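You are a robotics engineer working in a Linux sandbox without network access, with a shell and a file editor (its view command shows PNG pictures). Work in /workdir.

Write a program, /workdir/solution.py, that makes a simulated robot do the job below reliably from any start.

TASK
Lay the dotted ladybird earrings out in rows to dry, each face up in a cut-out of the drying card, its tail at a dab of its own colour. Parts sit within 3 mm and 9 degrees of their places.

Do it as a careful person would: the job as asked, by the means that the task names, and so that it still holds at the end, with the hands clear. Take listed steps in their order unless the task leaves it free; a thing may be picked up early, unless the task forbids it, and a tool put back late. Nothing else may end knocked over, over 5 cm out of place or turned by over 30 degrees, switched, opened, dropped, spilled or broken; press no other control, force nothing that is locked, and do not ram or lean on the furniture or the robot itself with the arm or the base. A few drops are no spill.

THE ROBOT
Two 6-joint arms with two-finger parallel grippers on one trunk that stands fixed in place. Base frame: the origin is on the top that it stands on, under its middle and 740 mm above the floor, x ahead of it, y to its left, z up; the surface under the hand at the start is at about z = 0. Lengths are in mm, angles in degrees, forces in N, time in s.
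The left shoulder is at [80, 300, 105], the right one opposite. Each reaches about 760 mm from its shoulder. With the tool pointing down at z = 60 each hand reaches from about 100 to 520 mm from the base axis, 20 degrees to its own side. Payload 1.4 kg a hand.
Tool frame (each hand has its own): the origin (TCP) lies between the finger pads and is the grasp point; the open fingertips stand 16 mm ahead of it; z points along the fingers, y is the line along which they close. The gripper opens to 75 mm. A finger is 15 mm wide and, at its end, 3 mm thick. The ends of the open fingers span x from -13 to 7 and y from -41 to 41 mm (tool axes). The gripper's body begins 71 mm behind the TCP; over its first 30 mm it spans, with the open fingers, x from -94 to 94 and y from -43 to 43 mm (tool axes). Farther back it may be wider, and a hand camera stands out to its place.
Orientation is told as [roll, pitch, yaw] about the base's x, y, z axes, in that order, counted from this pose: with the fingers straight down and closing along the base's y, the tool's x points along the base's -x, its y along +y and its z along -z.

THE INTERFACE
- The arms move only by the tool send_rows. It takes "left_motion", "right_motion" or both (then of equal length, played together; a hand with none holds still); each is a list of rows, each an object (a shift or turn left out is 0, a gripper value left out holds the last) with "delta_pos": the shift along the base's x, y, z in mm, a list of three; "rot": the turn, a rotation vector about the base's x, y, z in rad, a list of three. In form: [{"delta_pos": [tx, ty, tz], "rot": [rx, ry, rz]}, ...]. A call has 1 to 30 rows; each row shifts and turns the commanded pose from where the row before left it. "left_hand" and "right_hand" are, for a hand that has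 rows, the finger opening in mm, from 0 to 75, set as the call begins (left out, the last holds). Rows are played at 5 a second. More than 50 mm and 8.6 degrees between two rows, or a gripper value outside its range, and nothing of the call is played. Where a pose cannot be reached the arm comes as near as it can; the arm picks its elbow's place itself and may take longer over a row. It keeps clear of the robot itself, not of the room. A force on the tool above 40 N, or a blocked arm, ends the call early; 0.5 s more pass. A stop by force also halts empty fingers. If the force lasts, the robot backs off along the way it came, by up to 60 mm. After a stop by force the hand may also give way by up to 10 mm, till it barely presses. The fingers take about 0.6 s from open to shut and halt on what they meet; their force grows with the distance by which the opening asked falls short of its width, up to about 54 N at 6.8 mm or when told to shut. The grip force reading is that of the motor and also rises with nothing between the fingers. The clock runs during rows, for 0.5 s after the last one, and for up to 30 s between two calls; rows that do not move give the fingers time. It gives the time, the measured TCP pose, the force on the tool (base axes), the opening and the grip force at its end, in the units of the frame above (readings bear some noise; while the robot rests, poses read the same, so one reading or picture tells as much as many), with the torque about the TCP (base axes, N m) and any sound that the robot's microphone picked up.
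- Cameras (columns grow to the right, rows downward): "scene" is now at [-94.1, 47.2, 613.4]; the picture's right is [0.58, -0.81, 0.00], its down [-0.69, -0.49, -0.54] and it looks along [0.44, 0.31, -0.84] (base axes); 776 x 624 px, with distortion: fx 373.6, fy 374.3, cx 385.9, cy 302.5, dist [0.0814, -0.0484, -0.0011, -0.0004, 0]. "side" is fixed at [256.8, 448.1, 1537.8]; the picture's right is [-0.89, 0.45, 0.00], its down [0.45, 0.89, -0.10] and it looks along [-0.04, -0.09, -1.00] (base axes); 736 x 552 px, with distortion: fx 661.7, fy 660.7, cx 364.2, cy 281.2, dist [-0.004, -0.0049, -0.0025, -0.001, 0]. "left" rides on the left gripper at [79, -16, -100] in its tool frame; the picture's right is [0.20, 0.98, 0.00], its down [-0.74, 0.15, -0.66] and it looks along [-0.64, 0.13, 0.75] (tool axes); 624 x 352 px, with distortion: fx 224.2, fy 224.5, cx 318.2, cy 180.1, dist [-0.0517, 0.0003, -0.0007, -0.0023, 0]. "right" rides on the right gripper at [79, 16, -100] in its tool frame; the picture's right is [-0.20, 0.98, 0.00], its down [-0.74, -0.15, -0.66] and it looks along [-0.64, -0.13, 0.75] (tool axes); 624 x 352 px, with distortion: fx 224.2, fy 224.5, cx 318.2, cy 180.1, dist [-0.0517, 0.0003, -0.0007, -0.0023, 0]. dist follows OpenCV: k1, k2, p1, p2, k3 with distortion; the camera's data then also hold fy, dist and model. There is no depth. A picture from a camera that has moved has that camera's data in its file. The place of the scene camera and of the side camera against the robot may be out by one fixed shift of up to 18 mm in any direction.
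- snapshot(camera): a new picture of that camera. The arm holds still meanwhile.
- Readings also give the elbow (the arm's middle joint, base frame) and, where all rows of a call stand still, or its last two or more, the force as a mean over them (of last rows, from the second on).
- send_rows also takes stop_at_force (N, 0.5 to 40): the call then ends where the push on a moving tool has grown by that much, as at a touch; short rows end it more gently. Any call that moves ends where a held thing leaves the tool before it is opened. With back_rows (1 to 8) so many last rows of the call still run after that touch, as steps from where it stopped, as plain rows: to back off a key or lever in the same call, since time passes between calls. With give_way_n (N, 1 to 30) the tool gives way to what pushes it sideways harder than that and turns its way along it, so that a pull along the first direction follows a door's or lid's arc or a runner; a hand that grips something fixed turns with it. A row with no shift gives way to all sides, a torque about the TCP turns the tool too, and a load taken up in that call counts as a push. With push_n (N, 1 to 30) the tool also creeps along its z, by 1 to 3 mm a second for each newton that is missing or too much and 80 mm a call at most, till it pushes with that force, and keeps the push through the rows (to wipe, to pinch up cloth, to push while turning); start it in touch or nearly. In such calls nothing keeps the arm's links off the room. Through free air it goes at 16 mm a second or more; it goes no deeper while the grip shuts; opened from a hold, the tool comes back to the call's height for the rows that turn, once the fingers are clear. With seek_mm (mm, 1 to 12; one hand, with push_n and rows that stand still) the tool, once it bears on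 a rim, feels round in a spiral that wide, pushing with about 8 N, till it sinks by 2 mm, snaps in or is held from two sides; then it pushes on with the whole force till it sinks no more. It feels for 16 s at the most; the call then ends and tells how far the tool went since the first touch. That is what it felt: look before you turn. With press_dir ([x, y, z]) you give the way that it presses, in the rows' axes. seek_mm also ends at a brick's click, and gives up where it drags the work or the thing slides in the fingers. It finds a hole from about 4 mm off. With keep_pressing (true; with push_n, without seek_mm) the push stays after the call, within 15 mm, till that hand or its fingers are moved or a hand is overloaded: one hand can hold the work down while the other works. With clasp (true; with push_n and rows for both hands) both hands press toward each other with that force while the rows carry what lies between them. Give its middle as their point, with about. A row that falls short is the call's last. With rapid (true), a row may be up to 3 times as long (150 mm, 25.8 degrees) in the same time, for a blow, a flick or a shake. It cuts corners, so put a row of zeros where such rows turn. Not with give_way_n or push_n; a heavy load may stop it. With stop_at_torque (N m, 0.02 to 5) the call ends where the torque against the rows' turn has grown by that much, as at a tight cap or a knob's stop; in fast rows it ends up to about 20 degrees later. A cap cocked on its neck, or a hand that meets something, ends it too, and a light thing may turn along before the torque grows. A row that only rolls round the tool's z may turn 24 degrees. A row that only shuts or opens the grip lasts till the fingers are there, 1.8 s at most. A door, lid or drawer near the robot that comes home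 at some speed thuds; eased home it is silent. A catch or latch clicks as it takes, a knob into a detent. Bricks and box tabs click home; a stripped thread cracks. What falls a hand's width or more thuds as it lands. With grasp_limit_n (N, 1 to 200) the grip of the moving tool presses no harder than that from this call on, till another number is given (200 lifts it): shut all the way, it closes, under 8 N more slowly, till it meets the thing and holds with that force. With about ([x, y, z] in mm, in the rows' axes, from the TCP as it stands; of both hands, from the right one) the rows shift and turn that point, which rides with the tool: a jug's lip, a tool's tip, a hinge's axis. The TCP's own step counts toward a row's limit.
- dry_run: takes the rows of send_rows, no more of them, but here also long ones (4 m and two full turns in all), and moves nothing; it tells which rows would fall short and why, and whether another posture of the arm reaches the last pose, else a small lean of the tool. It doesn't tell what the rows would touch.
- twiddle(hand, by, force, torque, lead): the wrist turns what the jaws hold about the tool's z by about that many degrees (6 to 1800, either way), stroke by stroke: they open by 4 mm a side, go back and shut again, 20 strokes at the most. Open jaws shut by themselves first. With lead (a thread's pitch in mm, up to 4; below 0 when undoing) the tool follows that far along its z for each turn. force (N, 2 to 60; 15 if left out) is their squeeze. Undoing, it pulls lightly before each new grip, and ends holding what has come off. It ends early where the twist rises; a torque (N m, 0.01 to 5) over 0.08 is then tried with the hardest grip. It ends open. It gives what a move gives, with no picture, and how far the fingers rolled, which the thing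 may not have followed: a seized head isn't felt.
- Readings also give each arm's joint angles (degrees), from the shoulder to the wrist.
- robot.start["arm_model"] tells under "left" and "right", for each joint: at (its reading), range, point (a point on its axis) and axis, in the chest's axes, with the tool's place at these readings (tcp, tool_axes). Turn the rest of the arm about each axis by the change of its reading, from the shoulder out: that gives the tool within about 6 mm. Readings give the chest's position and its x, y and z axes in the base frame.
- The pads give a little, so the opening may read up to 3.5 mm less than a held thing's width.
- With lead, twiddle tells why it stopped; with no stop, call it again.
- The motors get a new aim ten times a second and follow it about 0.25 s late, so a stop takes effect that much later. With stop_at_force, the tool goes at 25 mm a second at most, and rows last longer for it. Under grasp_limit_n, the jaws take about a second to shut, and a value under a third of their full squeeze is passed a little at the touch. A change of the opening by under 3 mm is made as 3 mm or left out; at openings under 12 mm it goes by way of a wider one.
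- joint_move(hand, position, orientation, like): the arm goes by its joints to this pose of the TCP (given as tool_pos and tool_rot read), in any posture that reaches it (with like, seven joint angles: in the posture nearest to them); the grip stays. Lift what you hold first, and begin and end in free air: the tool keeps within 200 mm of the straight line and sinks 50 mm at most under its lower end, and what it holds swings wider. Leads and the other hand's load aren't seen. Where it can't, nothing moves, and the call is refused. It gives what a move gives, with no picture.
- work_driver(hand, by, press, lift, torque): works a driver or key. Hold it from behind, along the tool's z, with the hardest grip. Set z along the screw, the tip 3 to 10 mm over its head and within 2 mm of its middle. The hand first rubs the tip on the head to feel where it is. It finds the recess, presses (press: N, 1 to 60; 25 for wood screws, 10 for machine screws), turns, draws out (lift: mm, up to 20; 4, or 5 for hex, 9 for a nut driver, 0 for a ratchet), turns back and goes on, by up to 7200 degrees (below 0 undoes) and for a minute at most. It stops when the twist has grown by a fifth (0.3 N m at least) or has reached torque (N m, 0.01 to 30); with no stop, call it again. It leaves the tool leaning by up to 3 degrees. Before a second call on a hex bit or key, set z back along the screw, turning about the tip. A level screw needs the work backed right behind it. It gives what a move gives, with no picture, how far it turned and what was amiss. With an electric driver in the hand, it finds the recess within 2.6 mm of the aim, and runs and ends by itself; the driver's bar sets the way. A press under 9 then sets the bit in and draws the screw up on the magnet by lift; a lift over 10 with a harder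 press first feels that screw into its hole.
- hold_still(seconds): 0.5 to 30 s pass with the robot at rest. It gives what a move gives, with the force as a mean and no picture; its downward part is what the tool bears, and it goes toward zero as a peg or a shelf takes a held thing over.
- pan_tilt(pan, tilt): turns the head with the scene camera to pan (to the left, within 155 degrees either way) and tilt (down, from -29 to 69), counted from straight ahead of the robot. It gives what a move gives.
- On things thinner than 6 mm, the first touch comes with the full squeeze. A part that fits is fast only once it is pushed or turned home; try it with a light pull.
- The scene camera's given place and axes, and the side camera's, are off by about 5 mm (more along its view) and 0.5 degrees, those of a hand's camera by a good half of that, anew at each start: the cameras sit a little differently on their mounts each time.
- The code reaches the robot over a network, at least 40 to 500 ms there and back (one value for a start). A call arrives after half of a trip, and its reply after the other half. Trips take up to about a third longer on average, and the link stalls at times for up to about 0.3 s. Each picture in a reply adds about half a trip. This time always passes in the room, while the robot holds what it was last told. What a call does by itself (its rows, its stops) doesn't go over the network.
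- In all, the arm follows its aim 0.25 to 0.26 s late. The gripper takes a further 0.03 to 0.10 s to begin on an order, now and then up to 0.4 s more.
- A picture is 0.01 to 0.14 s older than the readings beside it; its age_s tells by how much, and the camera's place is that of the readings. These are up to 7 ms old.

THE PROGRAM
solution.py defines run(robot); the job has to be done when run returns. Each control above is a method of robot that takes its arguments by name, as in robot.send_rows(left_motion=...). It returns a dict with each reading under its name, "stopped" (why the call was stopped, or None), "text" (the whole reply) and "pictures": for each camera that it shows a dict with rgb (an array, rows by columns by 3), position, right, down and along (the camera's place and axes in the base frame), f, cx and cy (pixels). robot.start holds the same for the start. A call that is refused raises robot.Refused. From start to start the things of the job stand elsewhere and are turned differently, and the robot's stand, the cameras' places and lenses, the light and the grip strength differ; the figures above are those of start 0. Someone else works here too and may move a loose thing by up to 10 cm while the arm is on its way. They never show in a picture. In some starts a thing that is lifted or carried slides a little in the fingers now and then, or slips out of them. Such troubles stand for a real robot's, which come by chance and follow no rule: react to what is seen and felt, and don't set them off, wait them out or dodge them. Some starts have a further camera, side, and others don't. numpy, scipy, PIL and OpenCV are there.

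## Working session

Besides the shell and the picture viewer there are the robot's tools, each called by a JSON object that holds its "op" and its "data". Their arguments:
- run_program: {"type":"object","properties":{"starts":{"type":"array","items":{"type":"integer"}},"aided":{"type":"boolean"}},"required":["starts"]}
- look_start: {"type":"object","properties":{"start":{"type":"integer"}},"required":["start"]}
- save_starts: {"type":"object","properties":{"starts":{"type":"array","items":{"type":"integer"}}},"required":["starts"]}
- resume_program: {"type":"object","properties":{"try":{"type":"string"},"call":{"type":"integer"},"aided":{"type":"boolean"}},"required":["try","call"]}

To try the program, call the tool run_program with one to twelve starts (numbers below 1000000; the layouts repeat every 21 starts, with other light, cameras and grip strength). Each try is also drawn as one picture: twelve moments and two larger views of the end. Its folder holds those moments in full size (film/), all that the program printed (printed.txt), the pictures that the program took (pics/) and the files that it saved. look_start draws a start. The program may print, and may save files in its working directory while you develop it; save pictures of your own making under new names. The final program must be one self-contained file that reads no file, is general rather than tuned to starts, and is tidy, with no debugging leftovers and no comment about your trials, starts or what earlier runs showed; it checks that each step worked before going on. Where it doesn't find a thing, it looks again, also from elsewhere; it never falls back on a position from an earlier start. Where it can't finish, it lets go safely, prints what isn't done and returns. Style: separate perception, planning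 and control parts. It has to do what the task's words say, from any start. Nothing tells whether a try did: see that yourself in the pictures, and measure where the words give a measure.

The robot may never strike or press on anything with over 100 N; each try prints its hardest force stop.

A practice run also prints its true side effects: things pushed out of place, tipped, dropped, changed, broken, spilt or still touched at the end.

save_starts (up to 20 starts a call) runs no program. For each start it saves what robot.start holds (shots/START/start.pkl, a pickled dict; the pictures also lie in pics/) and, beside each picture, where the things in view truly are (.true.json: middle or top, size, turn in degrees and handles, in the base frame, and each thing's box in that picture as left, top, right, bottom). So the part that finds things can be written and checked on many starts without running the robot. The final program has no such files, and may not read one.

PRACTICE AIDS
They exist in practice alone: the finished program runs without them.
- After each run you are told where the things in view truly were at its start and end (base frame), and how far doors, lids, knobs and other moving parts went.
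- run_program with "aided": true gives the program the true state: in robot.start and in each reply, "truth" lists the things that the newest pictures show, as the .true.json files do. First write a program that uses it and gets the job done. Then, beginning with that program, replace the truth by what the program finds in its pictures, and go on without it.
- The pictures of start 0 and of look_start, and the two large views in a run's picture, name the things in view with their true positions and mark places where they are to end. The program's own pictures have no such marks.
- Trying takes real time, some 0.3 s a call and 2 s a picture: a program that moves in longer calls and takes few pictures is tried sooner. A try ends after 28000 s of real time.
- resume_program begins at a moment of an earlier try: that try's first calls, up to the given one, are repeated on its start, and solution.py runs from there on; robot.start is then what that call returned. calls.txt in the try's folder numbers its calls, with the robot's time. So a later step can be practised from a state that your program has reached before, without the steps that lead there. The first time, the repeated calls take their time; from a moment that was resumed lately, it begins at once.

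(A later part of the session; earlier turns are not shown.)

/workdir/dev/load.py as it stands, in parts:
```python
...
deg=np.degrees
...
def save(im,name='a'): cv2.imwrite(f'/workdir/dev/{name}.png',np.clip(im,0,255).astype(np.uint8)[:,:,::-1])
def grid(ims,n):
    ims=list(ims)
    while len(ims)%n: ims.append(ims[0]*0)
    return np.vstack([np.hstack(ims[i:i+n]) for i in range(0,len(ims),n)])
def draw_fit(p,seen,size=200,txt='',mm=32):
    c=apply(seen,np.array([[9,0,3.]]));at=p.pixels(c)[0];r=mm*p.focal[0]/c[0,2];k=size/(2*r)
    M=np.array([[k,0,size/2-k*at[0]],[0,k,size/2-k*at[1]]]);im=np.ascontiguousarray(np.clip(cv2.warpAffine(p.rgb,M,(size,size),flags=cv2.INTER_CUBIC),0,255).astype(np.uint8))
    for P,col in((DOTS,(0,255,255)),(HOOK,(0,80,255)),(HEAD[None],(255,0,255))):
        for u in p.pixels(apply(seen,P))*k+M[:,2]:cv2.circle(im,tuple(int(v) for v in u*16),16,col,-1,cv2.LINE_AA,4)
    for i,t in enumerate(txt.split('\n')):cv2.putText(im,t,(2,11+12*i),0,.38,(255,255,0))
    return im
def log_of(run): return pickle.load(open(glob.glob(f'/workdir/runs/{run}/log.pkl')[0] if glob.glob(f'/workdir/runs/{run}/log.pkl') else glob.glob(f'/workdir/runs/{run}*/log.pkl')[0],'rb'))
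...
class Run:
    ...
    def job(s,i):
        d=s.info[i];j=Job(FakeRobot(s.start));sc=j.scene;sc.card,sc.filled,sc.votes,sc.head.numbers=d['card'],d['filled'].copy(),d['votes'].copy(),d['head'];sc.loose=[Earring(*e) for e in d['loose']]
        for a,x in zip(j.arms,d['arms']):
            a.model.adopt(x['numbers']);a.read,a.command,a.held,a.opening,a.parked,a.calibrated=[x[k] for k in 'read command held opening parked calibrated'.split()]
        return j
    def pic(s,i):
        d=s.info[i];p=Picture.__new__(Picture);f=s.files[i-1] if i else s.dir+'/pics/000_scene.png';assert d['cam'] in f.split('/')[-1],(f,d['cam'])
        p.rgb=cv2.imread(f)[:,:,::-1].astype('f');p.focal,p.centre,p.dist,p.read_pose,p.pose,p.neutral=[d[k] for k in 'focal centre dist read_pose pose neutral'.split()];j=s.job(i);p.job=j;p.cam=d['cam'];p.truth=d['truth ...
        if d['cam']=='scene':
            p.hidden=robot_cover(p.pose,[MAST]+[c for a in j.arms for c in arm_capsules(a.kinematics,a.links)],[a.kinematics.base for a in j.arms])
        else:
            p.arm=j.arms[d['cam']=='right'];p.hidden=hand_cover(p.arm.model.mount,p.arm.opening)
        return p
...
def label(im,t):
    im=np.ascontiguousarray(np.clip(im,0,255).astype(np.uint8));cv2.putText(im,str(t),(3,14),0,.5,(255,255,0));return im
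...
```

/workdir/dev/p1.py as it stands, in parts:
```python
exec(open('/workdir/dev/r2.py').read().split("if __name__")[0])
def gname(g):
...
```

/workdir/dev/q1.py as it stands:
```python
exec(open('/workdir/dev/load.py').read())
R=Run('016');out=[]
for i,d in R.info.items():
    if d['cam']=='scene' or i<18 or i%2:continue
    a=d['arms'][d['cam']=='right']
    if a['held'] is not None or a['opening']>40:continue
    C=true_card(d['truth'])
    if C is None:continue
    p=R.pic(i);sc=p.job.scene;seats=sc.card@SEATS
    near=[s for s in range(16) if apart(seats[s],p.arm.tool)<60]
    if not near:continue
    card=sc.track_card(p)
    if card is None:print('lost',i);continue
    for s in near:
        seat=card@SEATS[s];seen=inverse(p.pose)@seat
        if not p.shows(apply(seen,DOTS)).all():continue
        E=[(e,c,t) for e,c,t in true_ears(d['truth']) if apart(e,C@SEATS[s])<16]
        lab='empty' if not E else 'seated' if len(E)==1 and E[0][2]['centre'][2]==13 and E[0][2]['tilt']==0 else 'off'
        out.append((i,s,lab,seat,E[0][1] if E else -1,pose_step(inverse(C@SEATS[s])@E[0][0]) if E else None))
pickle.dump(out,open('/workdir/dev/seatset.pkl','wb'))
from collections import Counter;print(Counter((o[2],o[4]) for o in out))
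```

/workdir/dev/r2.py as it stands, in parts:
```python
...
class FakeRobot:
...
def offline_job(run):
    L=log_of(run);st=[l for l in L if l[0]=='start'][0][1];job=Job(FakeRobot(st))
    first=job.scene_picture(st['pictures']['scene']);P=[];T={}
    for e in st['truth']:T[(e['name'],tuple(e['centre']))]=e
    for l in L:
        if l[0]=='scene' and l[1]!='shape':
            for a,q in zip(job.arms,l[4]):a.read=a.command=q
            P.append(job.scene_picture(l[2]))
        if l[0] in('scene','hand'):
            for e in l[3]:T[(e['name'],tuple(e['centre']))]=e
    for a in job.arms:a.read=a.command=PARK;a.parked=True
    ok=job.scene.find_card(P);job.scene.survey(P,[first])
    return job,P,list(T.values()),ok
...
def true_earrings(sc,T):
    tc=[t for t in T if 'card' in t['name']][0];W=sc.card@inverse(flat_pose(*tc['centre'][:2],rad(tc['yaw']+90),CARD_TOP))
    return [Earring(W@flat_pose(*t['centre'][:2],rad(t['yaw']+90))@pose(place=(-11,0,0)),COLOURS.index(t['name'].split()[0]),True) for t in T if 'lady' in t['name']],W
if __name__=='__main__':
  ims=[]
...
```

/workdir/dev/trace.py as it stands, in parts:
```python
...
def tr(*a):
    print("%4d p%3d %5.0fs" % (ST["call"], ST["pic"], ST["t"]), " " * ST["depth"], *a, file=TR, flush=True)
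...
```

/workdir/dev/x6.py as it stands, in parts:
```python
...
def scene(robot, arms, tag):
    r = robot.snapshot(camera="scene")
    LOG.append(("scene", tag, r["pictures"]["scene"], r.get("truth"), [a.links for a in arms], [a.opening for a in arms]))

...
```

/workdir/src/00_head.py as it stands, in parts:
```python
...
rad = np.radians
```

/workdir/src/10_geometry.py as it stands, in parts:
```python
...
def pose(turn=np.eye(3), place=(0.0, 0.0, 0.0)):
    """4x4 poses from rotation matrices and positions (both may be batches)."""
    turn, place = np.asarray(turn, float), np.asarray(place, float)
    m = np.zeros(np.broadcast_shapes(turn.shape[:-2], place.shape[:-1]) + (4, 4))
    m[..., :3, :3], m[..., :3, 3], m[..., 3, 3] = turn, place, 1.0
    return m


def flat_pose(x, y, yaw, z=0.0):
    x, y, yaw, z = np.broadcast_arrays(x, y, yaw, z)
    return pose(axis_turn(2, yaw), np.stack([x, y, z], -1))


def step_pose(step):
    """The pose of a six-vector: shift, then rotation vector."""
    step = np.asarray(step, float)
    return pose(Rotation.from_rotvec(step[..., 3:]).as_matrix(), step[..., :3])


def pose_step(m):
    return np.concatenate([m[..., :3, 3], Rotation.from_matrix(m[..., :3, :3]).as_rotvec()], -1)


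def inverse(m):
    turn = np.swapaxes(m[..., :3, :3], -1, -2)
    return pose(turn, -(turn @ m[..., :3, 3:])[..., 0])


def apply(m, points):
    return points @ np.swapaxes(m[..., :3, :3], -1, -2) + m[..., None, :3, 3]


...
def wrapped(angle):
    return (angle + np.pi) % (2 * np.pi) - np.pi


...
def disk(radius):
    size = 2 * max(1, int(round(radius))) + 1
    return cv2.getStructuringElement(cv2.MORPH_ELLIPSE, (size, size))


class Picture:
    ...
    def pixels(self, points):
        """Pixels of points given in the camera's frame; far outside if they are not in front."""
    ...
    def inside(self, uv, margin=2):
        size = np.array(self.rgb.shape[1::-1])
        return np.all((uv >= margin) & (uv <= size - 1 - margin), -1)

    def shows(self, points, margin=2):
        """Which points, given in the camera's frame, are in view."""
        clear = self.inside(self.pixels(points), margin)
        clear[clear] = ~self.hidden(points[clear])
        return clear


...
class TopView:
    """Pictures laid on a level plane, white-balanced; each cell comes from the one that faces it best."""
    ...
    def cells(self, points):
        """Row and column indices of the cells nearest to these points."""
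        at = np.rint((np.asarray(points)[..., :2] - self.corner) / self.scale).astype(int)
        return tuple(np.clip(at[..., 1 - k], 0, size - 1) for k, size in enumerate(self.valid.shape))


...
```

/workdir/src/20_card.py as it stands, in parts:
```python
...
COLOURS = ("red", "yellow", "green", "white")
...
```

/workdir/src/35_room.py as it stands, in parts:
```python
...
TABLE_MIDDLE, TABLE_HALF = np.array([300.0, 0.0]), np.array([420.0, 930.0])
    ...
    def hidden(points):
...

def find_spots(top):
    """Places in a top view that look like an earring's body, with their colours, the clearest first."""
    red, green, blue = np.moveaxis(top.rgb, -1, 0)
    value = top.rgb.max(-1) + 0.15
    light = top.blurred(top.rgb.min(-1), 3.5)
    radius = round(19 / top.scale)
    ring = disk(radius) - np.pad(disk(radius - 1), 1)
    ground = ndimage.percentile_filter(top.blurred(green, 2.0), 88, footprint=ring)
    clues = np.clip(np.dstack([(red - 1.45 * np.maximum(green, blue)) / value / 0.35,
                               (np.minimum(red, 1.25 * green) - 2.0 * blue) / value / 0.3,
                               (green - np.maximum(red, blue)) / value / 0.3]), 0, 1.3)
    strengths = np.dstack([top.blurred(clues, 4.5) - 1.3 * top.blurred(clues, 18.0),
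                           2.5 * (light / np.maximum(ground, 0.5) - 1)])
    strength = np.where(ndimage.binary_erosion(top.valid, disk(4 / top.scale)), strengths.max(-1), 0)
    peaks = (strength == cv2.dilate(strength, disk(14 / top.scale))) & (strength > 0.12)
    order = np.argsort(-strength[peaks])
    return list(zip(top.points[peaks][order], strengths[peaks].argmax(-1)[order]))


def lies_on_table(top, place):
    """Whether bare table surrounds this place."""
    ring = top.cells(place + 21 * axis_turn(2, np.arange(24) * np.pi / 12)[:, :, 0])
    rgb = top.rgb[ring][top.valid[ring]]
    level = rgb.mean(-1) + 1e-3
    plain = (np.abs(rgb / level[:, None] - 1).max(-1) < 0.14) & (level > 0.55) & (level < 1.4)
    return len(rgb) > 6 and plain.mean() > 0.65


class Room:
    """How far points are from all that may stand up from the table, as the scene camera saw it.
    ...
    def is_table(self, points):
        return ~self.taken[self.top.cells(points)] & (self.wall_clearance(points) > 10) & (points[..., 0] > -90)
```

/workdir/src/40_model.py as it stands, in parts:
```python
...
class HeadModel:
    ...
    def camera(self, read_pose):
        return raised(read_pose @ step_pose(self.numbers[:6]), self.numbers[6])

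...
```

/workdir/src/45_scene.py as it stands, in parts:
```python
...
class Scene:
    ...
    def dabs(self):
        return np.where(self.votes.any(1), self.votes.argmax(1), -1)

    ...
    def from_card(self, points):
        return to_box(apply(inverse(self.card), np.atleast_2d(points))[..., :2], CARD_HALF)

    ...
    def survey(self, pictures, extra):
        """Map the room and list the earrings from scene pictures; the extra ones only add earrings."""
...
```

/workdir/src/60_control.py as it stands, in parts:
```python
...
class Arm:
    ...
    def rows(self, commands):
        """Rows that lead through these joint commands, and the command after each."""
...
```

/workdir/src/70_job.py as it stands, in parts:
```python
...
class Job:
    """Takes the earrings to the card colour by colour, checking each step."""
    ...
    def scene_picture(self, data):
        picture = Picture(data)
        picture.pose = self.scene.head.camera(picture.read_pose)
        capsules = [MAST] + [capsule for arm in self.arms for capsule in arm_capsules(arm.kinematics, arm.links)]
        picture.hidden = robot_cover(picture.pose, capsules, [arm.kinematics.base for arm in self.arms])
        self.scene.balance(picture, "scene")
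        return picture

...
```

View /workdir/dev/a.png

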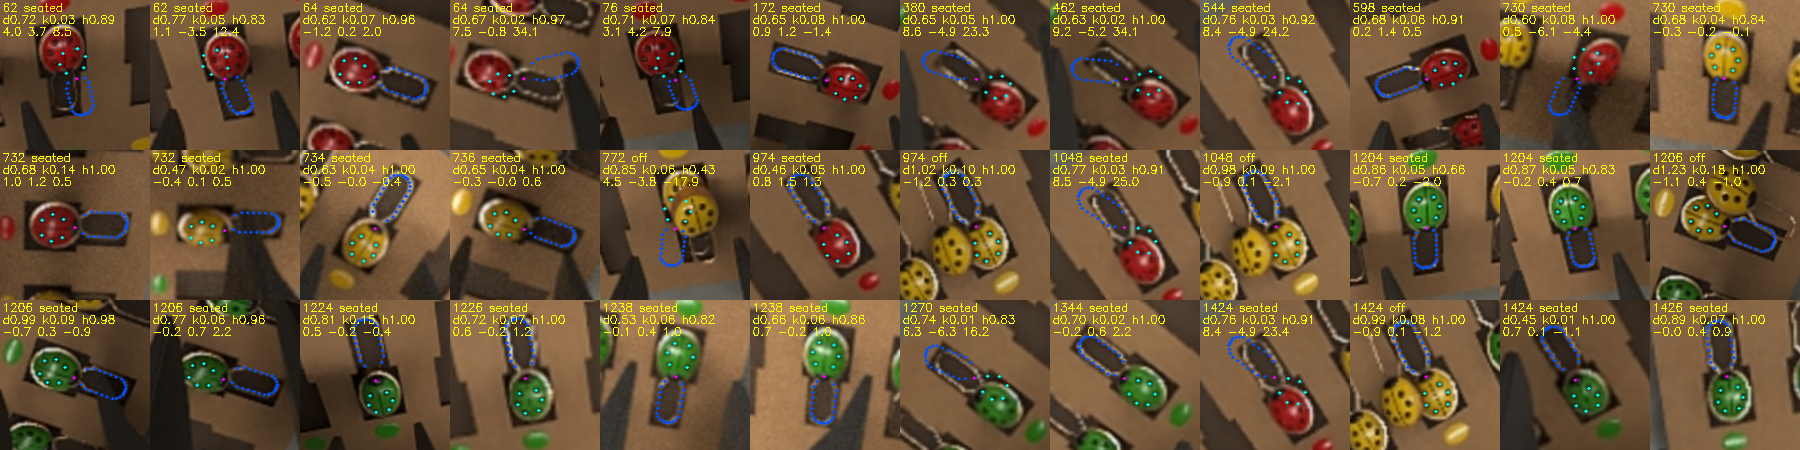

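```bash
cd /workdir; T=runs/016_start15/trace.txt; for c in 1691 2083 3347 5208; do n=$(grep -n "^ *$c p" $T | head -1 | cut -d: -f1); sed -n "$((n-5)),$((n+2))p" $T | cut -c1-330; echo; done; python3 - <<'E'
exec(open('/workdir/dev/load.py').read())
R=Run('016');M={l[1]:l for l in R.log if l[0]=='move'}
ks=sorted(M)
for c,h in((1691,'right'),(2083,'left'),(3347,'right'),(5207,'right')):
    for k in [k for k in ks if c-9<=k<=c+1]:
        r=M[k][2];print(k,r[h+'_tool_pos'],r[h+'_tool_rot'],r[h+'_joint angles'],r[h+'_elbow'],r[h+'_ft_force'],deg(M[k][3][h=='right']).round())
    print()
E
```

```text
1657 p503  2770s     look_round
1663 p506  2776s     card (267 -53 10 -0°) dabs rryyggwwggwwrryy walls [  inf 422.5] loose 43 w402,-340 g305,338 g145,80 y165,310 g358,-335 r119,-81 w380,202 y340,258 y450,102 y172,168 w460,330 w420,-218 w188,340 w465,-472 w465,210 w485,-925 w-70,198 y230,-110 w505,-392 w292,-290 w106,236 w110,212 g154,-354 w48,-6 w28,-332 w66,1
1668 p507  2794s    survey
1674 p507  2810s     look_round
1680 p510  2816s     card (267 -53 10 -0°) dabs rryyggwwggwwrryy walls [  inf 422.5] loose 43 w402,-340 g305,338 g145,80 y165,310 g358,-335 r119,-81 w380,202 y340,258 y450,102 y172,168 w460,330 w420,-218 w188,340 w465,-472 w465,210 w485,-925 w-70,198 y230,-110 w505,-392 w292,-290 w106,236 w110,212 g154,-354 w48,-6 w28,-332 w66,1
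1691 p511  2848s    REPLY send_rows ('stopped in row 20 (right hand): the arm was blocked (forearm on something outside); the commanded pose is now the measured one', ['left_ft_force: [-0.2, -1.1, 0.4]', 'left_finger_force: 0.0', 'right_ft_force: [3.4, -1.3, 1.1]', 'right_finger_force: 0.0'])
1691 p511  2848s    ! search Halted('stopped in row 20 (right hand): the arm was blocked (forearm on something outside); the commanded pose is now the measured one')
1691 p511  2848s   recover None Halted('stopped in row 20 (right hand): the arm was blocked (forearm on something outside); the commanded pose is now the measured one')

2076 p607  3685s     card (267 -53 10 -0°) dabs rryyggwwggwwrryy walls [  inf 422.5] loose 43 w402,-340 g305,338 g145,80 y164,308 g358,-335 r119,-81 w380,202 y340,258 y450,102 y172,168 w460,330 w420,-218 w188,340 w465,-472 w465,210 w485,-925 w-70,198 w505,-392 w292,-290 w106,236 w110,212 g154,-354 w48,-6 w28,-332 w66,194 w44,208
2076 p607  3685s   inspect yellow(164 308 0 29°) h1
2081 p608  3702s    find_earring -> fit d0.56 s0.16 k0.40 h1.00 c1 0.2s
2081 p608  3702s   transfer -> T[left g(0,26,0) cost 35.9 slot 2 spot False] 0.1s
2081 p608  3702s   pick left yellow(163 308 0 30°)c h1 (0 0 16 -154°)
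2083 p608  3710s    REPLY send_rows (None, ['left_ft_force: [3.8, -2.2, 2.7]', 'left_finger_force: 0.3', "left hand out of reach, approached as far as the arm can: row 30 (row 30: the arm would meet the robot's body; short by 3.0 mm and 1.0 degrees)", 'right_ft_force: [-1.1, -0.4, -1.1]', 'right_finger_force: 0.0'])
2083 p608  3710s    ! pick Halted('the arm fell short')
2083 p608  3710s   recover yellow(163 308 0 30°)c h1 Halted('the arm fell short')

3323 p1010  5639s     card (267 -54 10 -0°) dabs rryyggwwggwwrryy walls [  inf 422.5] loose 42 w402,-340 g305,338 g145,80 y301,158 g358,-335 r119,-81 w380,202 w460,330 w420,-218 w188,340 w465,-472 w465,210 w485,-925 w-70,198 w505,-392 w292,-290 w106,236 w110,212 g154,-354 w48,-6 w28,-332 w66,194 w44,208 w116,184 w-68,-358 w222,1
3328 p1011  5656s    survey
3332 p1011  5668s     look_round
3338 p1014  5675s     card (267 -54 10 -0°) dabs rryyggwwggwwrryy walls [  inf 422.5] loose 42 w402,-340 g305,338 g145,80 y301,158 g358,-335 r119,-81 w380,202 w460,330 w420,-218 w188,340 w465,-472 w465,210 w485,-925 w-70,198 w505,-392 w292,-290 w106,236 w110,212 g154,-354 w48,-6 w28,-332 w66,194 w44,208 w116,184 w-68,-358 w222,1
3345 p1015  5696s    survey
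3347 p1015  5700s     REPLY send_rows (None, ['left_ft_force: [0.0, -0.9, -1.9]', 'left_finger_force: 0.0', 'right_ft_force: [-1.5, -2.2, 3.1]', 'right_finger_force: 0.0', "right hand out of reach, approached as far as the arm can: row 10 (row 10: the arm would meet the robot's body; short by 3.0 mm and 2.0 degrees)"])
3347 p1015  5700s     ! survey Halted('the arm fell short')
3347 p1015  5700s    ! search Halted('the arm fell short')

5176 p1470  9545s    survey
5182 p1470  9562s     look_round
5188 p1473  9568s     card (267 -54 10 -0°) dabs rryyggwwggwwrryy walls [  inf 422.5] loose 48 w402,-340 y301,158 r119,-81 w380,202 w460,330 w420,-218 w188,340 w465,-472 w465,210 w485,-925 w-70,198 w505,-392 w292,-290 w106,236 w110,212 w48,-6 w28,-332 w66,194 w44,208 w116,184 w-68,-358 w222,152 w490,184 w376,166 w388,-426 w-26,-
5205 p1476  9609s  lay_out 3
5205 p1476  9609s   inspect white(28 -332 0 0°) h0
5208 p1476  9617s    REPLY dry_run right hand would fall short: row 19, 29, 30 (row 19: the arm would meet the robot's body; short by 15.0 mm and 3.0 degrees; no clear posture reaches the last pose from here)
5211 p1476  9625s    REPLY dry_run right hand would fall short: row 16, 17, 18, 19 (row 16: the arm would meet the robot's body; short by 14.0 mm and 4.0 degrees; no clear posture reaches the last pose from here)
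5214 p1476  9632s    REPLY dry_run right hand would fall short: row 2, 3, 4, 5 (row 2: the arm would meet the robot's body; short by 5.0 mm and 1.0 degrees; no clear posture reaches the last pose from here)

1682 [225.1, -302.2, 168.0] [-0.4, -7.9, 0.0] [-0.3, -19.8, 0.0, 110.1, 81.8, 90.4, -0.3] [-9.9, -299.9, 353.0] [0.5, -0.2, -1.1] [  0. -36.  88.  10.   0.   0.]
1684 [379.9, -462.2, 93.9] [-8.4, 17.9, 66.6] [-11.4, 14.7, 0.0, 100.4, 59.9, 109.2, -80.2] [145.0, -317.0, 360.0] [-7.0, 1.5, -2.5] [ -0. -20. 110.  82.   0.   0.]
1686 [378.8, -502.3, 95.3] [-1.0, 28.2, 77.3] [-14.3, 18.8, 0.0, 98.7, 60.5, 118.1, -92.4] [162.0, -326.1, 355.1] [-1.2, -0.3, 0.1] [-12.  16.  99.  61.  21. -83.]
1689 [422.4, -357.9, 171.6] [46.5, -84.8, -34.9] [-24.9, -20.2, 0.0, 152.7, -38.1, 53.5, 1.1] [-4.1, -269.8, 353.0] [-3.2, 1.9, -1.7] [-14.  19.  99.  60.  28. -93.]
1691 [565.7, -455.0, 110.7] [-2.9, -35.1, 36.5] [-22.1, 47.3, 0.0, 43.6, 66.3, 62.3, -52.0] [258.1, -379.9, 284.1] [3.4, -1.3, 1.1] [-25. -19. 152. -36. -36.  -1.]

2078 [224.5, 299.2, 167.9] [-0.2, -8.0, 0.1] [0.0, -20.1, 0.0, 110.3, 81.7, 89.8, 0.1] [-10.8, 299.9, 353.0] [0.2, 0.5, -0.3] [  0. -36.  88.  10.   0.   0.]
2080 [162.5, 316.7, 101.4] [3.8, -0.8, -41.1] [8.5, -33.8, 0.0, 133.6, 77.5, 92.8, -32.6] [-66.0, 319.0, 324.0] [2.5, -1.5, -0.2] [  0. -20. 110.  82.  -0.   0.]
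2083 [166.7, 318.1, 55.1] [1.3, -5.0, 61.1] [-18.6, -32.9, 0.0, 143.0, 67.0, 94.4, 42.4] [-56.9, 261.1, 327.0] [3.8, -2.2, 2.7] [ -9. -34. 134.  77.  -3.  33.]

3340 [223.9, -301.5, 168.2] [-0.4, -7.7, 0.4] [-0.1, -19.9, 0.0, 110.2, 82.0, 90.4, -0.4] [-10.0, -300.0, 353.0] [1.8, -1.0, 0.5] [  0. -36.  88.  10.   0.   0.]
3342 [132.7, -468.8, 176.5] [17.4, -8.7, -148.9] [-77.4, -32.9, 0.0, 117.4, 76.2, 92.4, 69.7] [32.9, -179.9, 327.1] [1.8, 1.4, -5.7] [  0. -20. 110.  82.  -0.  -0.]
3344 [173.7, -478.7, 142.2] [0.3, 16.3, -161.7] [-81.9, -13.4, 0.0, 116.8, 79.2, 73.9, 79.5] [54.1, -259.0, 362.1] [1.2, -1.3, -0.4] [-78. -32. 116.  77.   1.  71.]
3347 [160.8, -338.9, 125.3] [31.0, -4.2, -122.3] [-64.1, -68.5, 0.0, 140.2, 79.5, 77.4, 60.4] [-39.0, -97.0, 202.0] [-1.5, -2.2, 3.1] [-82. -14. 117.  79. -16.  80.]

5199 [557.8, -446.5, 100.4] [-2.6, 28.5, 96.8] [-3.6, 47.6, 0.0, 52.7, 71.3, 117.4, -103.2] [273.8, -314.0, 282.9] [-9.7, 0.4, -1.7] [  -2.   32.   76.   58.   27. -104.]
5202 [70.8, -450.3, 151.0] [-22.3, -11.2, 7.0] [-79.3, -47.6, 0.0, 129.2, 75.2, 81.1, -82.2] [28.0, -127.9, 282.8] [3.3, 1.2, -4.8] [  -3.   48.   52.   72.   28. -103.]
5204 [52.9, -535.6, 137.4] [0.9, -0.9, -62.1] [-87.9, 0.2, 0.0, 101.4, 78.0, 88.8, -25.8] [60.9, -321.0, 369.1] [0.7, 3.1, -2.6] [-80. -47. 128.  74.  -8. -80.]
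5207 [389.4, -100.7, 217.9] [36.5, -74.5, -3.0] [27.2, -24.5, 0.0, 135.8, -8.8, 82.9, 7.8] [-18.8, -340.9, 344.9] [5.8, 2.4, 3.1] [-88.   0. 101.  78.  -1. -26.]
```

```bash
cd /workdir; cat > src/30_earring.py <<'E'


# ======================================================================================
# Perception: the earrings
# ======================================================================================
# Earring frame: origin in the middle of the body's underside, x toward the hook, z up.

DOME_MIDDLE, DOME_HALF = np.array([0.0, 0.0, 4.5]), np.array([10.2, 8.3, 5.0])
DOTS = np.array([(x, side * y, z) for x, y, z in ((-5.7, 2.95, 8.3), (-1.47, 5.26, 8.45), (3.1, 3.63, 8.85))
                 for side in (-1, 1)])
SEAM = np.c_[np.arange(-8.0, 4.1, 2), np.zeros(7), (7.35, 8.25, 9.0, 9.3, 9.5, 9.4, 9.15)]
HEAD = np.array([8.4, 0.0, 6.8])
HOOK_CORNERS = np.array([(11.1, 2.5), (15.0, 5.0), (29.2, 4.9), (32.05, 2.1)])
HOOK_HEIGHT = 0.6


def hook_points(corners, height):
    """Points along the wire loop."""
    parts = ((0, (0.5,)), (1, np.linspace(0.05, 0.95, 6)), (2, (0.3, 0.7)))
    half = [corners[i] + part * (corners[i + 1] - corners[i]) for i, along in parts for part in along]
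    half += [corners[3] * (1, part) for part in (0.25, 0.75)]
    return np.array([(x, side * y, height) for x, y in half for side in (-1, 1)])


HOOK = hook_points(HOOK_CORNERS, HOOK_HEIGHT)
DOME_FIELD = np.array([(-8.2, 0, 7.2)] + [(x, side * y, z) for side in (-1, 1) for x, y, z in (
    (-1.5, 2.0, 9.3), (-4.5, 6.0, 6.8), (2.5, 6.8, 6.8), (5.5, 4.8, 7.4), (2.0, 1.2, 9.3))])


def paints(rgb):
    """How much white-balanced colours look like each of COLOURS; about 1 for a match."""
    red, green, blue = np.moveaxis(rgb, -1, 0)
    value = rgb.max(-1) + 0.15
    return np.clip(np.stack([(red - 1.45 * np.maximum(green, blue)) / value / 0.35,
                             (np.minimum(red, 1.25 * green) - 2.0 * blue) / value / 0.3,
                             (green - np.maximum(red, blue)) / value / 0.3,
                             np.minimum((rgb.min(-1) / value - 0.55) / 0.15, (value - 0.6) / 0.3)], -1), 0, 1.3)


def behind_dome(points, eye, size=0.98):
    """Whether the dome stands between the eye and these points (earring frame)."""
    start, way = (points - DOME_MIDDLE) / DOME_HALF, (eye[..., None, :] - points) / DOME_HALF
    nearest = np.maximum(-(start * way).sum(-1) / (way * way).sum(-1), 0)
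    return np.linalg.norm(start + nearest[..., None] * way, axis=-1) < size


def with_domes(picture, poses):
    """The picture, with what lies behind earrings at these poses counted as hidden."""
    frames = [inverse(m) @ picture.pose for m in poses]
    covered = copy(picture)
    covered.hidden = lambda points: np.any(
        [picture.hidden(points)] + [behind_dome(apply(m, points), m[:3, 3], 1.2) for m in frames], 0)
    return covered


@dataclass
class EarringFit:
    seen: np.ndarray          # the earring's pose in the camera's frame
    colour: int
    dots: float               # how clearly each part shows, from 0 to about 1
    seam: float
    hook: float
    head: float
    body: float

    @property
    def score(self):
        return self.dots + 0.5 * self.seam + 0.8 * self.hook + 0.3 * self.head + self.body

    @property
    def face_up(self):
        return self.body > 0.6 and self.dots > 0.25 and self.head > 0.35


class EarringView:
    """The part of a picture round an earring of some colour, as evidence for its parts."""

    ZOOM = 3

    def __init__(self, picture, seen, colour):
        self.picture, self.colour = picture, colour
        middle = apply(seen, DOME_MIDDLE[None])
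        self.scale = self.ZOOM * picture.focal[0] / middle[0, 2]
        reach = int(55 * self.scale / self.ZOOM)
        at = np.clip(picture.pixels(middle)[0], 0, np.array(picture.rgb.shape[1::-1]) - 1).astype(int)
        self.corner = np.maximum(at - reach, 0)
        crop = picture.rgb[self.corner[1]:at[1] + reach, self.corner[0]:at[0] + reach] / np.float32(picture.neutral)
        rgb = np.maximum(cv2.resize(crop, None, fx=self.ZOOM, fy=self.ZOOM, interpolation=cv2.INTER_CUBIC), 0)
        paint = np.minimum(2 * paints(self.blurred(rgb, 0.3))[..., colour], 1)
        self.paint = self.blurred(self.morphed(paint, cv2.MORPH_CLOSE, 2.2), 0.5)
        value = self.morphed(rgb.max(-1), cv2.MORPH_OPEN, 0.6)
        self.value = self.blurred(value, 0.9)
        self.spots = 2.6 * self.blurred(self.hollows(value, 2.1) * self.paint, 0.8)
        self.lines = 5 * self.blurred(np.minimum(self.hollows(self.blurred(rgb.max(-1), 0.2), 0.8), 0.3), 0.3)
        gold, shine = self.blurred(rgb[..., 0] - rgb[..., 2], 0.25), self.blurred(rgb[..., 1], 0.25)
        wire = np.tanh(np.maximum(self.morphed(gold, cv2.MORPH_TOPHAT, 1.5) / 0.16,
                                  self.morphed(shine, cv2.MORPH_TOPHAT, 1.2) / 0.3))
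        self.wire, self.wide_wire = 1.3 * self.blurred(wire, 0.4), 1.9 * self.blurred(wire, 0.8)

    def blurred(self, image, width):
        return cv2.GaussianBlur(image, (0, 0), width * self.scale)

    def morphed(self, image, operation, radius):
        return cv2.morphologyEx(image, operation, disk(radius * self.scale))

    def hollows(self, image, radius):
        """How much darker than their surroundings the marks of up to this radius are."""
        return 1 - (image + 0.025) / (self.morphed(image, cv2.MORPH_CLOSE, radius) + 0.025)

    def look_up(self, image, seen, points):
        uv = (self.picture.pixels(apply(seen, points)) - self.corner + 0.5) * self.ZOOM - 0.5
        uv = uv.reshape(-1, len(points), 2).astype(np.float32)
        return cv2.remap(image, uv[..., 0], uv[..., 1], cv2.INTER_LINEAR)

    def visible(self, seen):
        """The points of dots, seam, hook and body that the camera can see at this pose."""
        eye = inverse(seen)[:3, 3]
        return [points[self.picture.shows(apply(seen, points)) & ~behind_dome(points + (0, 0, 0.4), eye)]
                for points in (DOTS, SEAM, HOOK, DOME_FIELD)]

    def evidence(self, poses, visible, rough=False):
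        """How clearly dots, seam, hook, head and body show at each of these poses."""
        images = (self.spots, self.lines, self.wide_wire if rough else self.wire, self.paint)
        dots, seam, hook, body = (self.look_up(image, poses, points).sum(-1) / max(len(points), least)
                                  if len(points) else np.zeros(len(poses))
                                  for image, points, least in zip(images, visible, (4, 5, 10, 5)))
        dome = np.median(self.look_up(self.value, poses, DOME_FIELD), -1)
        head = 1 - self.look_up(self.value, poses, HEAD[None])[:, 0] / (dome + 0.04)
        return np.stack([dots, seam, hook, np.clip(head / 0.6, 0, 1), body], -1)

    def search(self, seen, reach, yaws):
        """The best poses, with unlike yaws, among shifts up to reach in the earring's own plane."""
        steps = np.arange(-reach, reach + 0.1, 1.0)
        x, y = (grid.ravel() for grid in np.meshgrid(steps, steps))
        found = []
        for yaw in yaws:
            poses = seen @ flat_pose(x, y, yaw)
            scores = self.evidence(poses, self.visible(seen @ flat_pose(0, 0, yaw)), True) @ (1, 0.2, 0.8, 0.3, 1)
            found.append((scores.max(), yaw, poses[scores.argmax()]))
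        best = []
        for _, yaw, m in sorted(found, key=lambda entry: -entry[0]):
            if all(abs(wrapped(yaw - other)) > rad(20) for other, _ in best):
                best.append((yaw, m))
        return [m for _, m in best[:3]]

    def refine(self, seen, spread):
        """Climb to the best pose; spread says how freely each of its six numbers may change."""
        rng, spread = np.random.default_rng(0), np.asarray(spread, float)
        visible, mean = self.visible(seen), np.zeros(6)
        cover = np.diag(np.minimum(spread, [1.0] * 3 + [rad(4)] * 3) ** 2)
        for _ in range(14):
            steps = rng.multivariate_normal(mean, cover, 400)
            scores = self.evidence(seen @ step_pose(steps), visible) @ (1, 0.5, 0.8, 0.1, 0.3)
            scores -= 0.004 * ((steps / np.maximum(spread, 1e-6)) ** 2).sum(1)
            best = steps[np.argsort(-scores)[:50]]
            cover = (best - mean).T @ (best - mean) / len(best)
            mean = best.mean(0)
        seen = seen @ step_pose(mean)
        return EarringFit(seen, self.colour, *self.evidence(seen[None], self.visible(seen))[0])


def fit_lying(picture, guess, colour, reach=5, yaws=rad(np.arange(0, 360, 5))):
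    """Fit an earring that lies flat and face up near guess, a level pose; None if none shows there."""
    seen = inverse(picture.pose) @ guess
    if not picture.inside(picture.pixels(apply(seen, DOME_MIDDLE[None])), 8)[0]:
        return None
    view = EarringView(picture, seen, colour)
    fits = [view.refine(start, (5, 5, 0, 0, 0, rad(20))) for start in view.search(seen, reach, yaws)]
    return max((fit for fit in fits if fit.face_up), key=lambda fit: fit.score, default=None)
E
cat > dev/q2.py <<'E'
exec(open('/workdir/dev/load.py').read())
EarringFit.face_up=property(lambda s:True)
R=Run('016');S=pickle.load(open('/workdir/dev/seatset.pkl','rb'));rows=[];ims=[]
for i,s,lab,seat,c,tm in S:
    p=R.pic(i);c=p.job.scene.dabs[s];f=fit_lying(p,seat,c,5,rad(np.arange(-15,16,5)))
    if f is None:continue
    m=pose_step(inverse(seat)@p.pose@f.seen)[[0,1,5]]*[1,1,57.3];rows.append((lab,c,f.dots,f.seam,f.hook,f.head,f.body,*m,f.seen[2,3]))
    if lab!='empty':ims.append(draw_fit(p,f.seen,150,'%d %s\nd%.2f k%.2f b%.2f\n%.1f %.1f %.1f'%(i,lab,f.dots,f.hook,f.body,*m)))
for key in sorted(set(r[:2] for r in rows)):
    A=np.array([r[2:] for r in rows if r[:2]==key],float);print(key,len(A));print(np.percentile(A,[0,50,100],0))
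save(grid(ims[::max(1,len(ims)//72)][:72],12))
E
sed -i 's/if d\[.cam.\]==.scene. or i<18 or i%2:continue/if d["cam"]=="scene" or i<18:continue/' dev/q1.py; python3 dev/q1.py; time python3 dev/q2.py
```

```text
Counter({('empty', -1): 107, ('seated', 0): 35, ('seated', 2): 29, ('off', 1): 11, ('seated', 1): 8})
('empty', np.int64(0)) 4
[[  0.     0.01   0.02   0.51   0.   -12.74  -5.55  -5.2  160.38]
 [  0.03   0.08   0.03   0.78   0.01  -2.98   0.99   0.46 186.12]
 [  0.09   0.13   0.05   1.     0.43   1.76   7.81   1.42 235.53]]
('empty', np.int64(1)) 42
[[  0.     0.     0.     0.13   0.   -18.98 -10.33 -18.41 146.66]
 [  0.     0.15   0.07   0.95   0.46   0.65  -1.18   0.16 229.66]
 [  1.02   1.26   0.84   1.     1.    16.88   7.87  16.4  250.55]]
('empty', np.int64(2)) 25
[[  0.     0.     0.02   0.21   0.   -15.19  -8.25 -42.82 159.36]
 [  0.     0.12   0.03   0.76   0.    -5.84   4.28  -0.89 250.71]
 [  0.07   1.04   0.1    1.     0.44  10.73   8.94  37.23 279.5 ]]
('empty', np.int64(3)) 36
[[  0.     0.     0.02   0.09   0.   -19.29  -9.1  -29.92 164.29]
 [  0.01   0.02   0.04   0.2    0.32   2.06  -3.49  -0.06 233.38]
 [  0.05   0.89   0.06   0.91   0.53  10.07   7.57  21.6  273.62]]
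('off', np.int64(1)) 11
[[  0.45   0.21   0.25   0.29   0.96  -1.25   0.19  -1.11 167.53]
 [  0.99   0.51   1.13   1.     0.98  -0.81   0.28  -0.86 225.35]
 [  1.25   0.94   1.15   1.     1.     4.18   2.72  -0.09 251.74]]
('seated', np.int64(0)) 35
[[  0.26   0.01   0.01   0.64   0.94  -1.47   0.07  -1.55 139.51]
 [  0.46   0.09   0.6    1.     0.99   0.39   1.39  -0.41 235.2 ]
 [  0.77   0.5    0.96   1.     1.     1.08   1.66   0.76 270.77]]
('seated', np.int64(1)) 8
[[  0.36   0.04   0.27   0.84   0.81  -0.39  -0.18  -0.31 164.16]
 [  0.62   0.15   0.38   1.     0.92  -0.31   0.04  -0.02 176.46]
 [  0.68   0.3    1.01   1.     1.    -0.19   0.16   0.24 255.8 ]]
('seated', np.int64(2)) 29
[[  0.32   0.04   0.15   0.69   0.95  -0.67  -0.33  -2.18 170.17]
 [  0.72   0.23   0.62   0.99   0.99  -0.05   0.31  -0.35 229.96]
 [  0.98   0.75   0.91   1.     1.     1.13   0.71   1.24 273.74]]
real	0m30.164s
user	0m29.537s
sys	0m0.460s
```

View /workdir/dev/a.png

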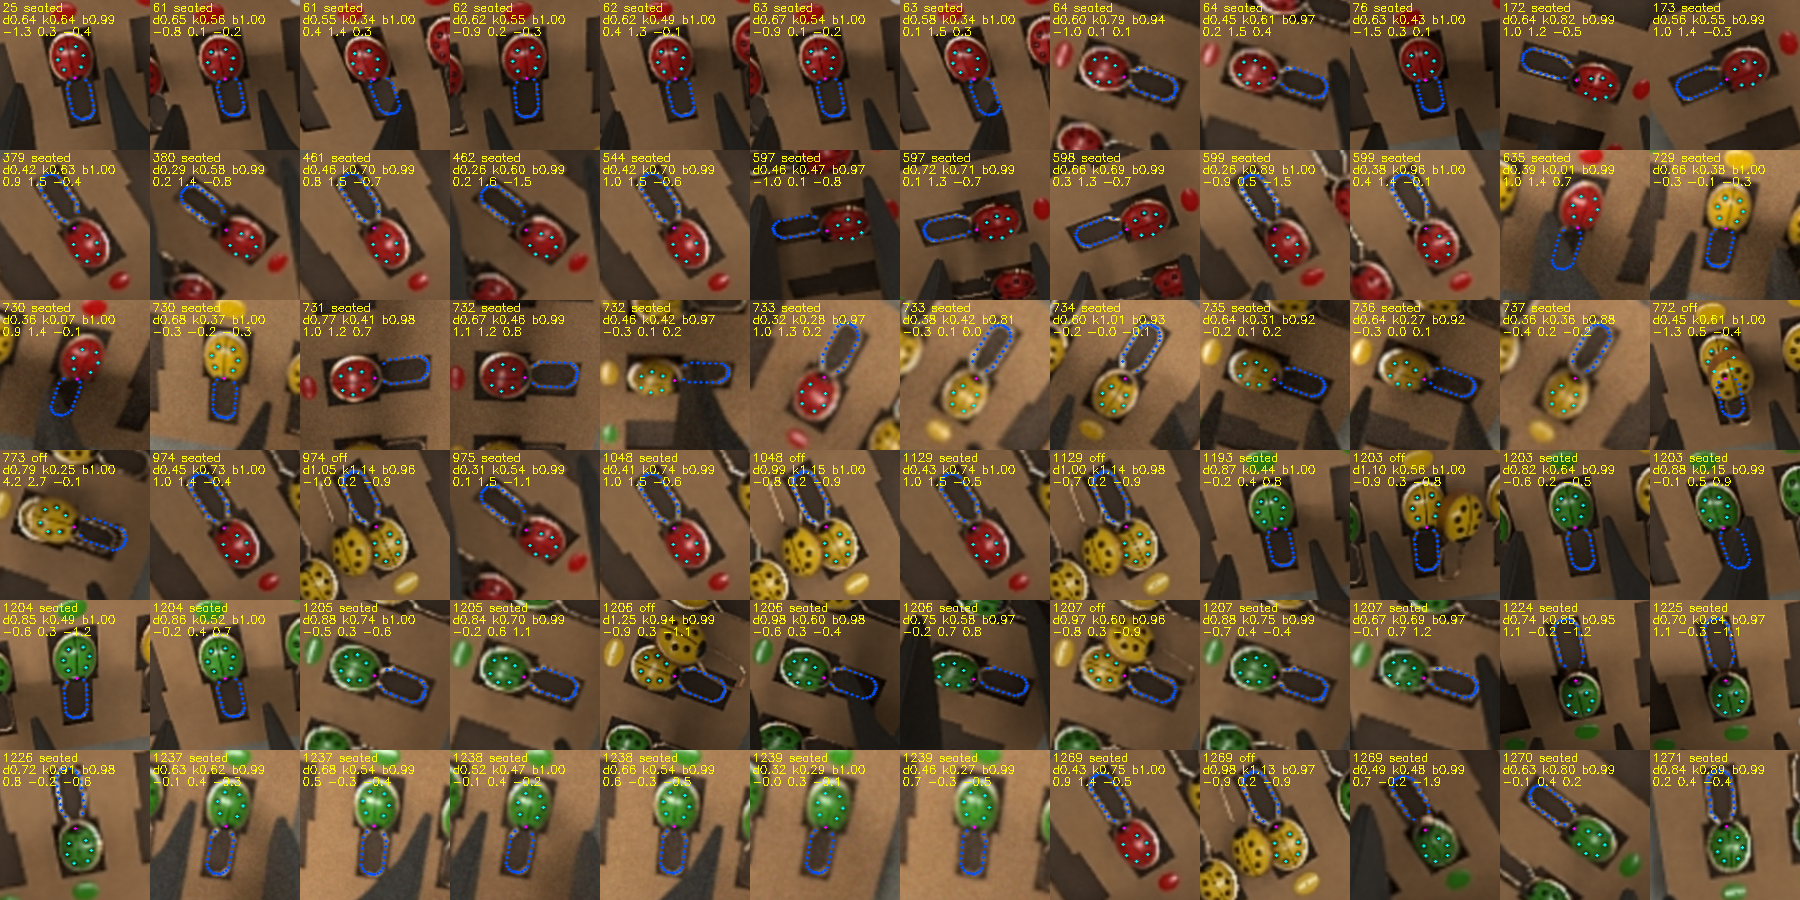

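```bash
cd /workdir; python3 - <<'E'
p='/workdir/src/35_room.py';s=open(p).read()
old=s[s.index("def find_spots"):s.index("def lies_on_table")]
new='''def find_spots(top):
    """Places in a top view that look like an earring's body, as (place, colour, strength), the clearest first."""
    radius = round(19 / top.scale)
    ring = disk(radius) - np.pad(disk(radius - 1), 1)
    ground = ndimage.percentile_filter(top.blurred(top.rgb[..., 1], 2.0), 88, footprint=ring)
    coloured = paints(top.rgb)[..., :3]
    strengths = np.dstack([top.blurred(coloured, 4.5) - 1.3 * top.blurred(coloured, 18.0),
                           2.5 * (top.blurred(top.rgb.min(-1), 3.5) / np.maximum(ground, 0.5) - 1)])
    strength = np.where(ndimage.binary_erosion(top.valid, disk(4 / top.scale)), strengths.max(-1), 0)
    peaks = (strength == cv2.dilate(strength, disk(14 / top.scale))) & (strength > 0.12)
    return sorted(zip(top.points[peaks], strengths[peaks].argmax(-1), strength[peaks]), key=lambda spot: -spot[2])


'''
s=s.replace(old,new);open(p,'w').write(s)
E
cat > dev/q3.py <<'E'
exec(open('/workdir/dev/r2.py').read().split("if __name__")[0].replace("job.scene.survey(P,[first])","pass"))
ims=[]
def ev(name,sc,groups,T):
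    E,W=true_earrings(sc,T);tr=[[],[],[],[]];fa=[]
    for p in sum(groups,[]):p.pose=sc.head.camera(p.read_pose)
    tops=[TopView(g,TABLE_MIDDLE,TABLE_HALF,2.5,3.) for g in groups];S=[[s for s in find_spots(t) if lies_on_table(t,s[0])] for t in tops]
    room=Room(tops[0],groups[0][1].pose[:3,3],sc.card,[s[0] for s in sum(S,[])])
    for k,(top,sp) in enumerate(zip(tops,S)):
        for pl,c,st in sp:
            if not(room.is_table(pl) and sc.from_card(pl)[0]>4):continue
            ok=min(np.linalg.norm(pl[:2]-e.place[:2,3]) for e in E)<15
            (tr[c] if ok else fa).append(round(float(st),2) if ok else (k,*pl[:2].astype(int).tolist(),int(c),round(float(st),2)))
            if c==3 or not ok:
                r,cc=top.cells(pl);im=cv2.getRectSubPix(top.rgb*128,(28,28),(float(cc),float(r)));ims.append(label(cv2.resize(im,(84,84),interpolation=cv2.INTER_CUBIC),('%.2f' if ok else 'F%.2f')%st))
    print(name,'min',[min(t,default=0) for t in tr],'false',fa)
for run in ['014_start10']+['013_start%d'%s for s in (0,1,6,7,9,12,14,15,17,18,19,20)]:
    job,P,T,ok=offline_job(run);L=log_of(run);st=[l for l in L if l[0]=='start'][0][1];ev(run,job.scene,[P,[Job(FakeRobot(st)).scene_picture(st['pictures']['scene'])]],T)
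R=Run('016')
for i in (15,51,85):
    P=[R.pic(k) for k in (i,i+1,i+2)];ev(i,P[2].job.scene,[P],sum((p.truth for p in P),[]))
save(grid(ims,20))
E
python3 dev/q3.py
```

```text
014_start10 min [0.7, 0.65, 0.78, 0.7] false [(0, 145, 662, 1, 0.67), (0, 627, -637, 2, 0.33), (0, 600, -645, 3, 0.17), (1, 145, 662, 1, 0.7), (1, 250, 580, 3, 0.13), (1, 402, -32, 3, 0.13)]
013_start0 min [0.76, 0.69, 0.82, 0.76] false [(0, -85, 270, 3, 0.16), (0, 252, 137, 3, 0.15), (0, -82, 52, 3, 0.14), (0, 447, -70, 3, 0.14), (0, 487, 10, 3, 0.12), (0, 412, -335, 3, 0.12), (1, 442, -70, 3, 0.14)]
013_start1 min [0.64, 0.7, 0.78, 0.44] false [(0, 292, 302, 1, 0.79), (0, 195, -460, 3, 0.16), (1, 255, -375, 2, 0.82), (1, 292, 302, 1, 0.78)]
013_start6 min [0.54, 0.7, 0.57, 0.46] false []
013_start7 min [0.71, 0.75, 0.52, 0.5] false [(1, 215, 570, 1, 0.71), (1, 280, -235, 3, 0.26)]
013_start9 min [0.58, 0.46, 0.78, 0.33] false [(1, 147, 527, 1, 0.78)]
013_start12 min [0.57, 0.71, 0.82, 0.48] false [(0, 207, -317, 2, 0.88), (1, 207, -317, 2, 0.89), (1, 237, -282, 0, 0.79), (1, 572, -320, 3, 0.13)]
013_start14 min [0, 0, 0, 0.71] false [(0, 415, 35, 2, 0.83), (0, 127, 180, 2, 0.8), (0, 297, 60, 0, 0.79), (0, 280, 157, 0, 0.79), (0, 450, 132, 3, 0.75), (0, 27, 170, 0, 0.72), (0, 302, -220, 3, 0.47), (0, 425, 60, 3, 0.16), (0, 465, -60, 3, 0.14), (1, 415, 35, 2, 0.84), (1, 67, 490, 2, 0.83), (1, 127, 180, 2, 0.81), (1, 297, 60, 0, 0.8), (1, 205, 632, 1, 0.78), (1, 157, 640, 1, 0.77), (1, 280, 157, 0, 0.74), (1, 235, 582, 3, 0.74), (1, 27, 170, 0, 0.73), (1, 450, 132, 3, 0.68), (1, 195, 785, 1, 0.67), (1, 302, -220, 3, 0.15), (1, 425, 60, 3, 0.15), (1, -70, 605, 3, 0.12)]
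013_start15 min [0.71, 0.69, 0.31, 0.43] false [(1, 187, 340, 3, 0.3)]
013_start17 min [0.61, 0, 0.79, 0.66] false []
013_start18 min [0.74, 0.74, 0.8, 0.61] false [(0, 182, 30, 1, 0.72), (0, -85, -135, 3, 0.16), (1, 180, 30, 1, 0.71)]
013_start19 min [0.73, 0.56, 0.68, 0.45] false [(0, 175, 180, 1, 0.74), (1, 175, 180, 1, 0.75)]
013_start20 min [0.34, 0.69, 0.75, 0.57] false [(0, 275, 200, 1, 0.76), (0, 567, -322, 3, 0.15), (1, 275, 200, 1, 0.74)]
15 min [0.73, 0.48, 0.83, 0.64] false [(0, 465, -472, 3, 0.15), (0, 465, 210, 3, 0.14), (0, 485, -925, 3, 0.13), (0, -70, 197, 3, 0.13)]
51 min [0.72, 0.46, 0.82, 0.71] false [(0, 172, 170, 1, 0.75), (0, 465, 210, 3, 0.14), (0, 465, -470, 3, 0.14)]
85 min [0.74, 0.48, 0.82, 0.74] false [(0, 465, -470, 3, 0.16), (0, 505, -392, 3, 0.14)]
```

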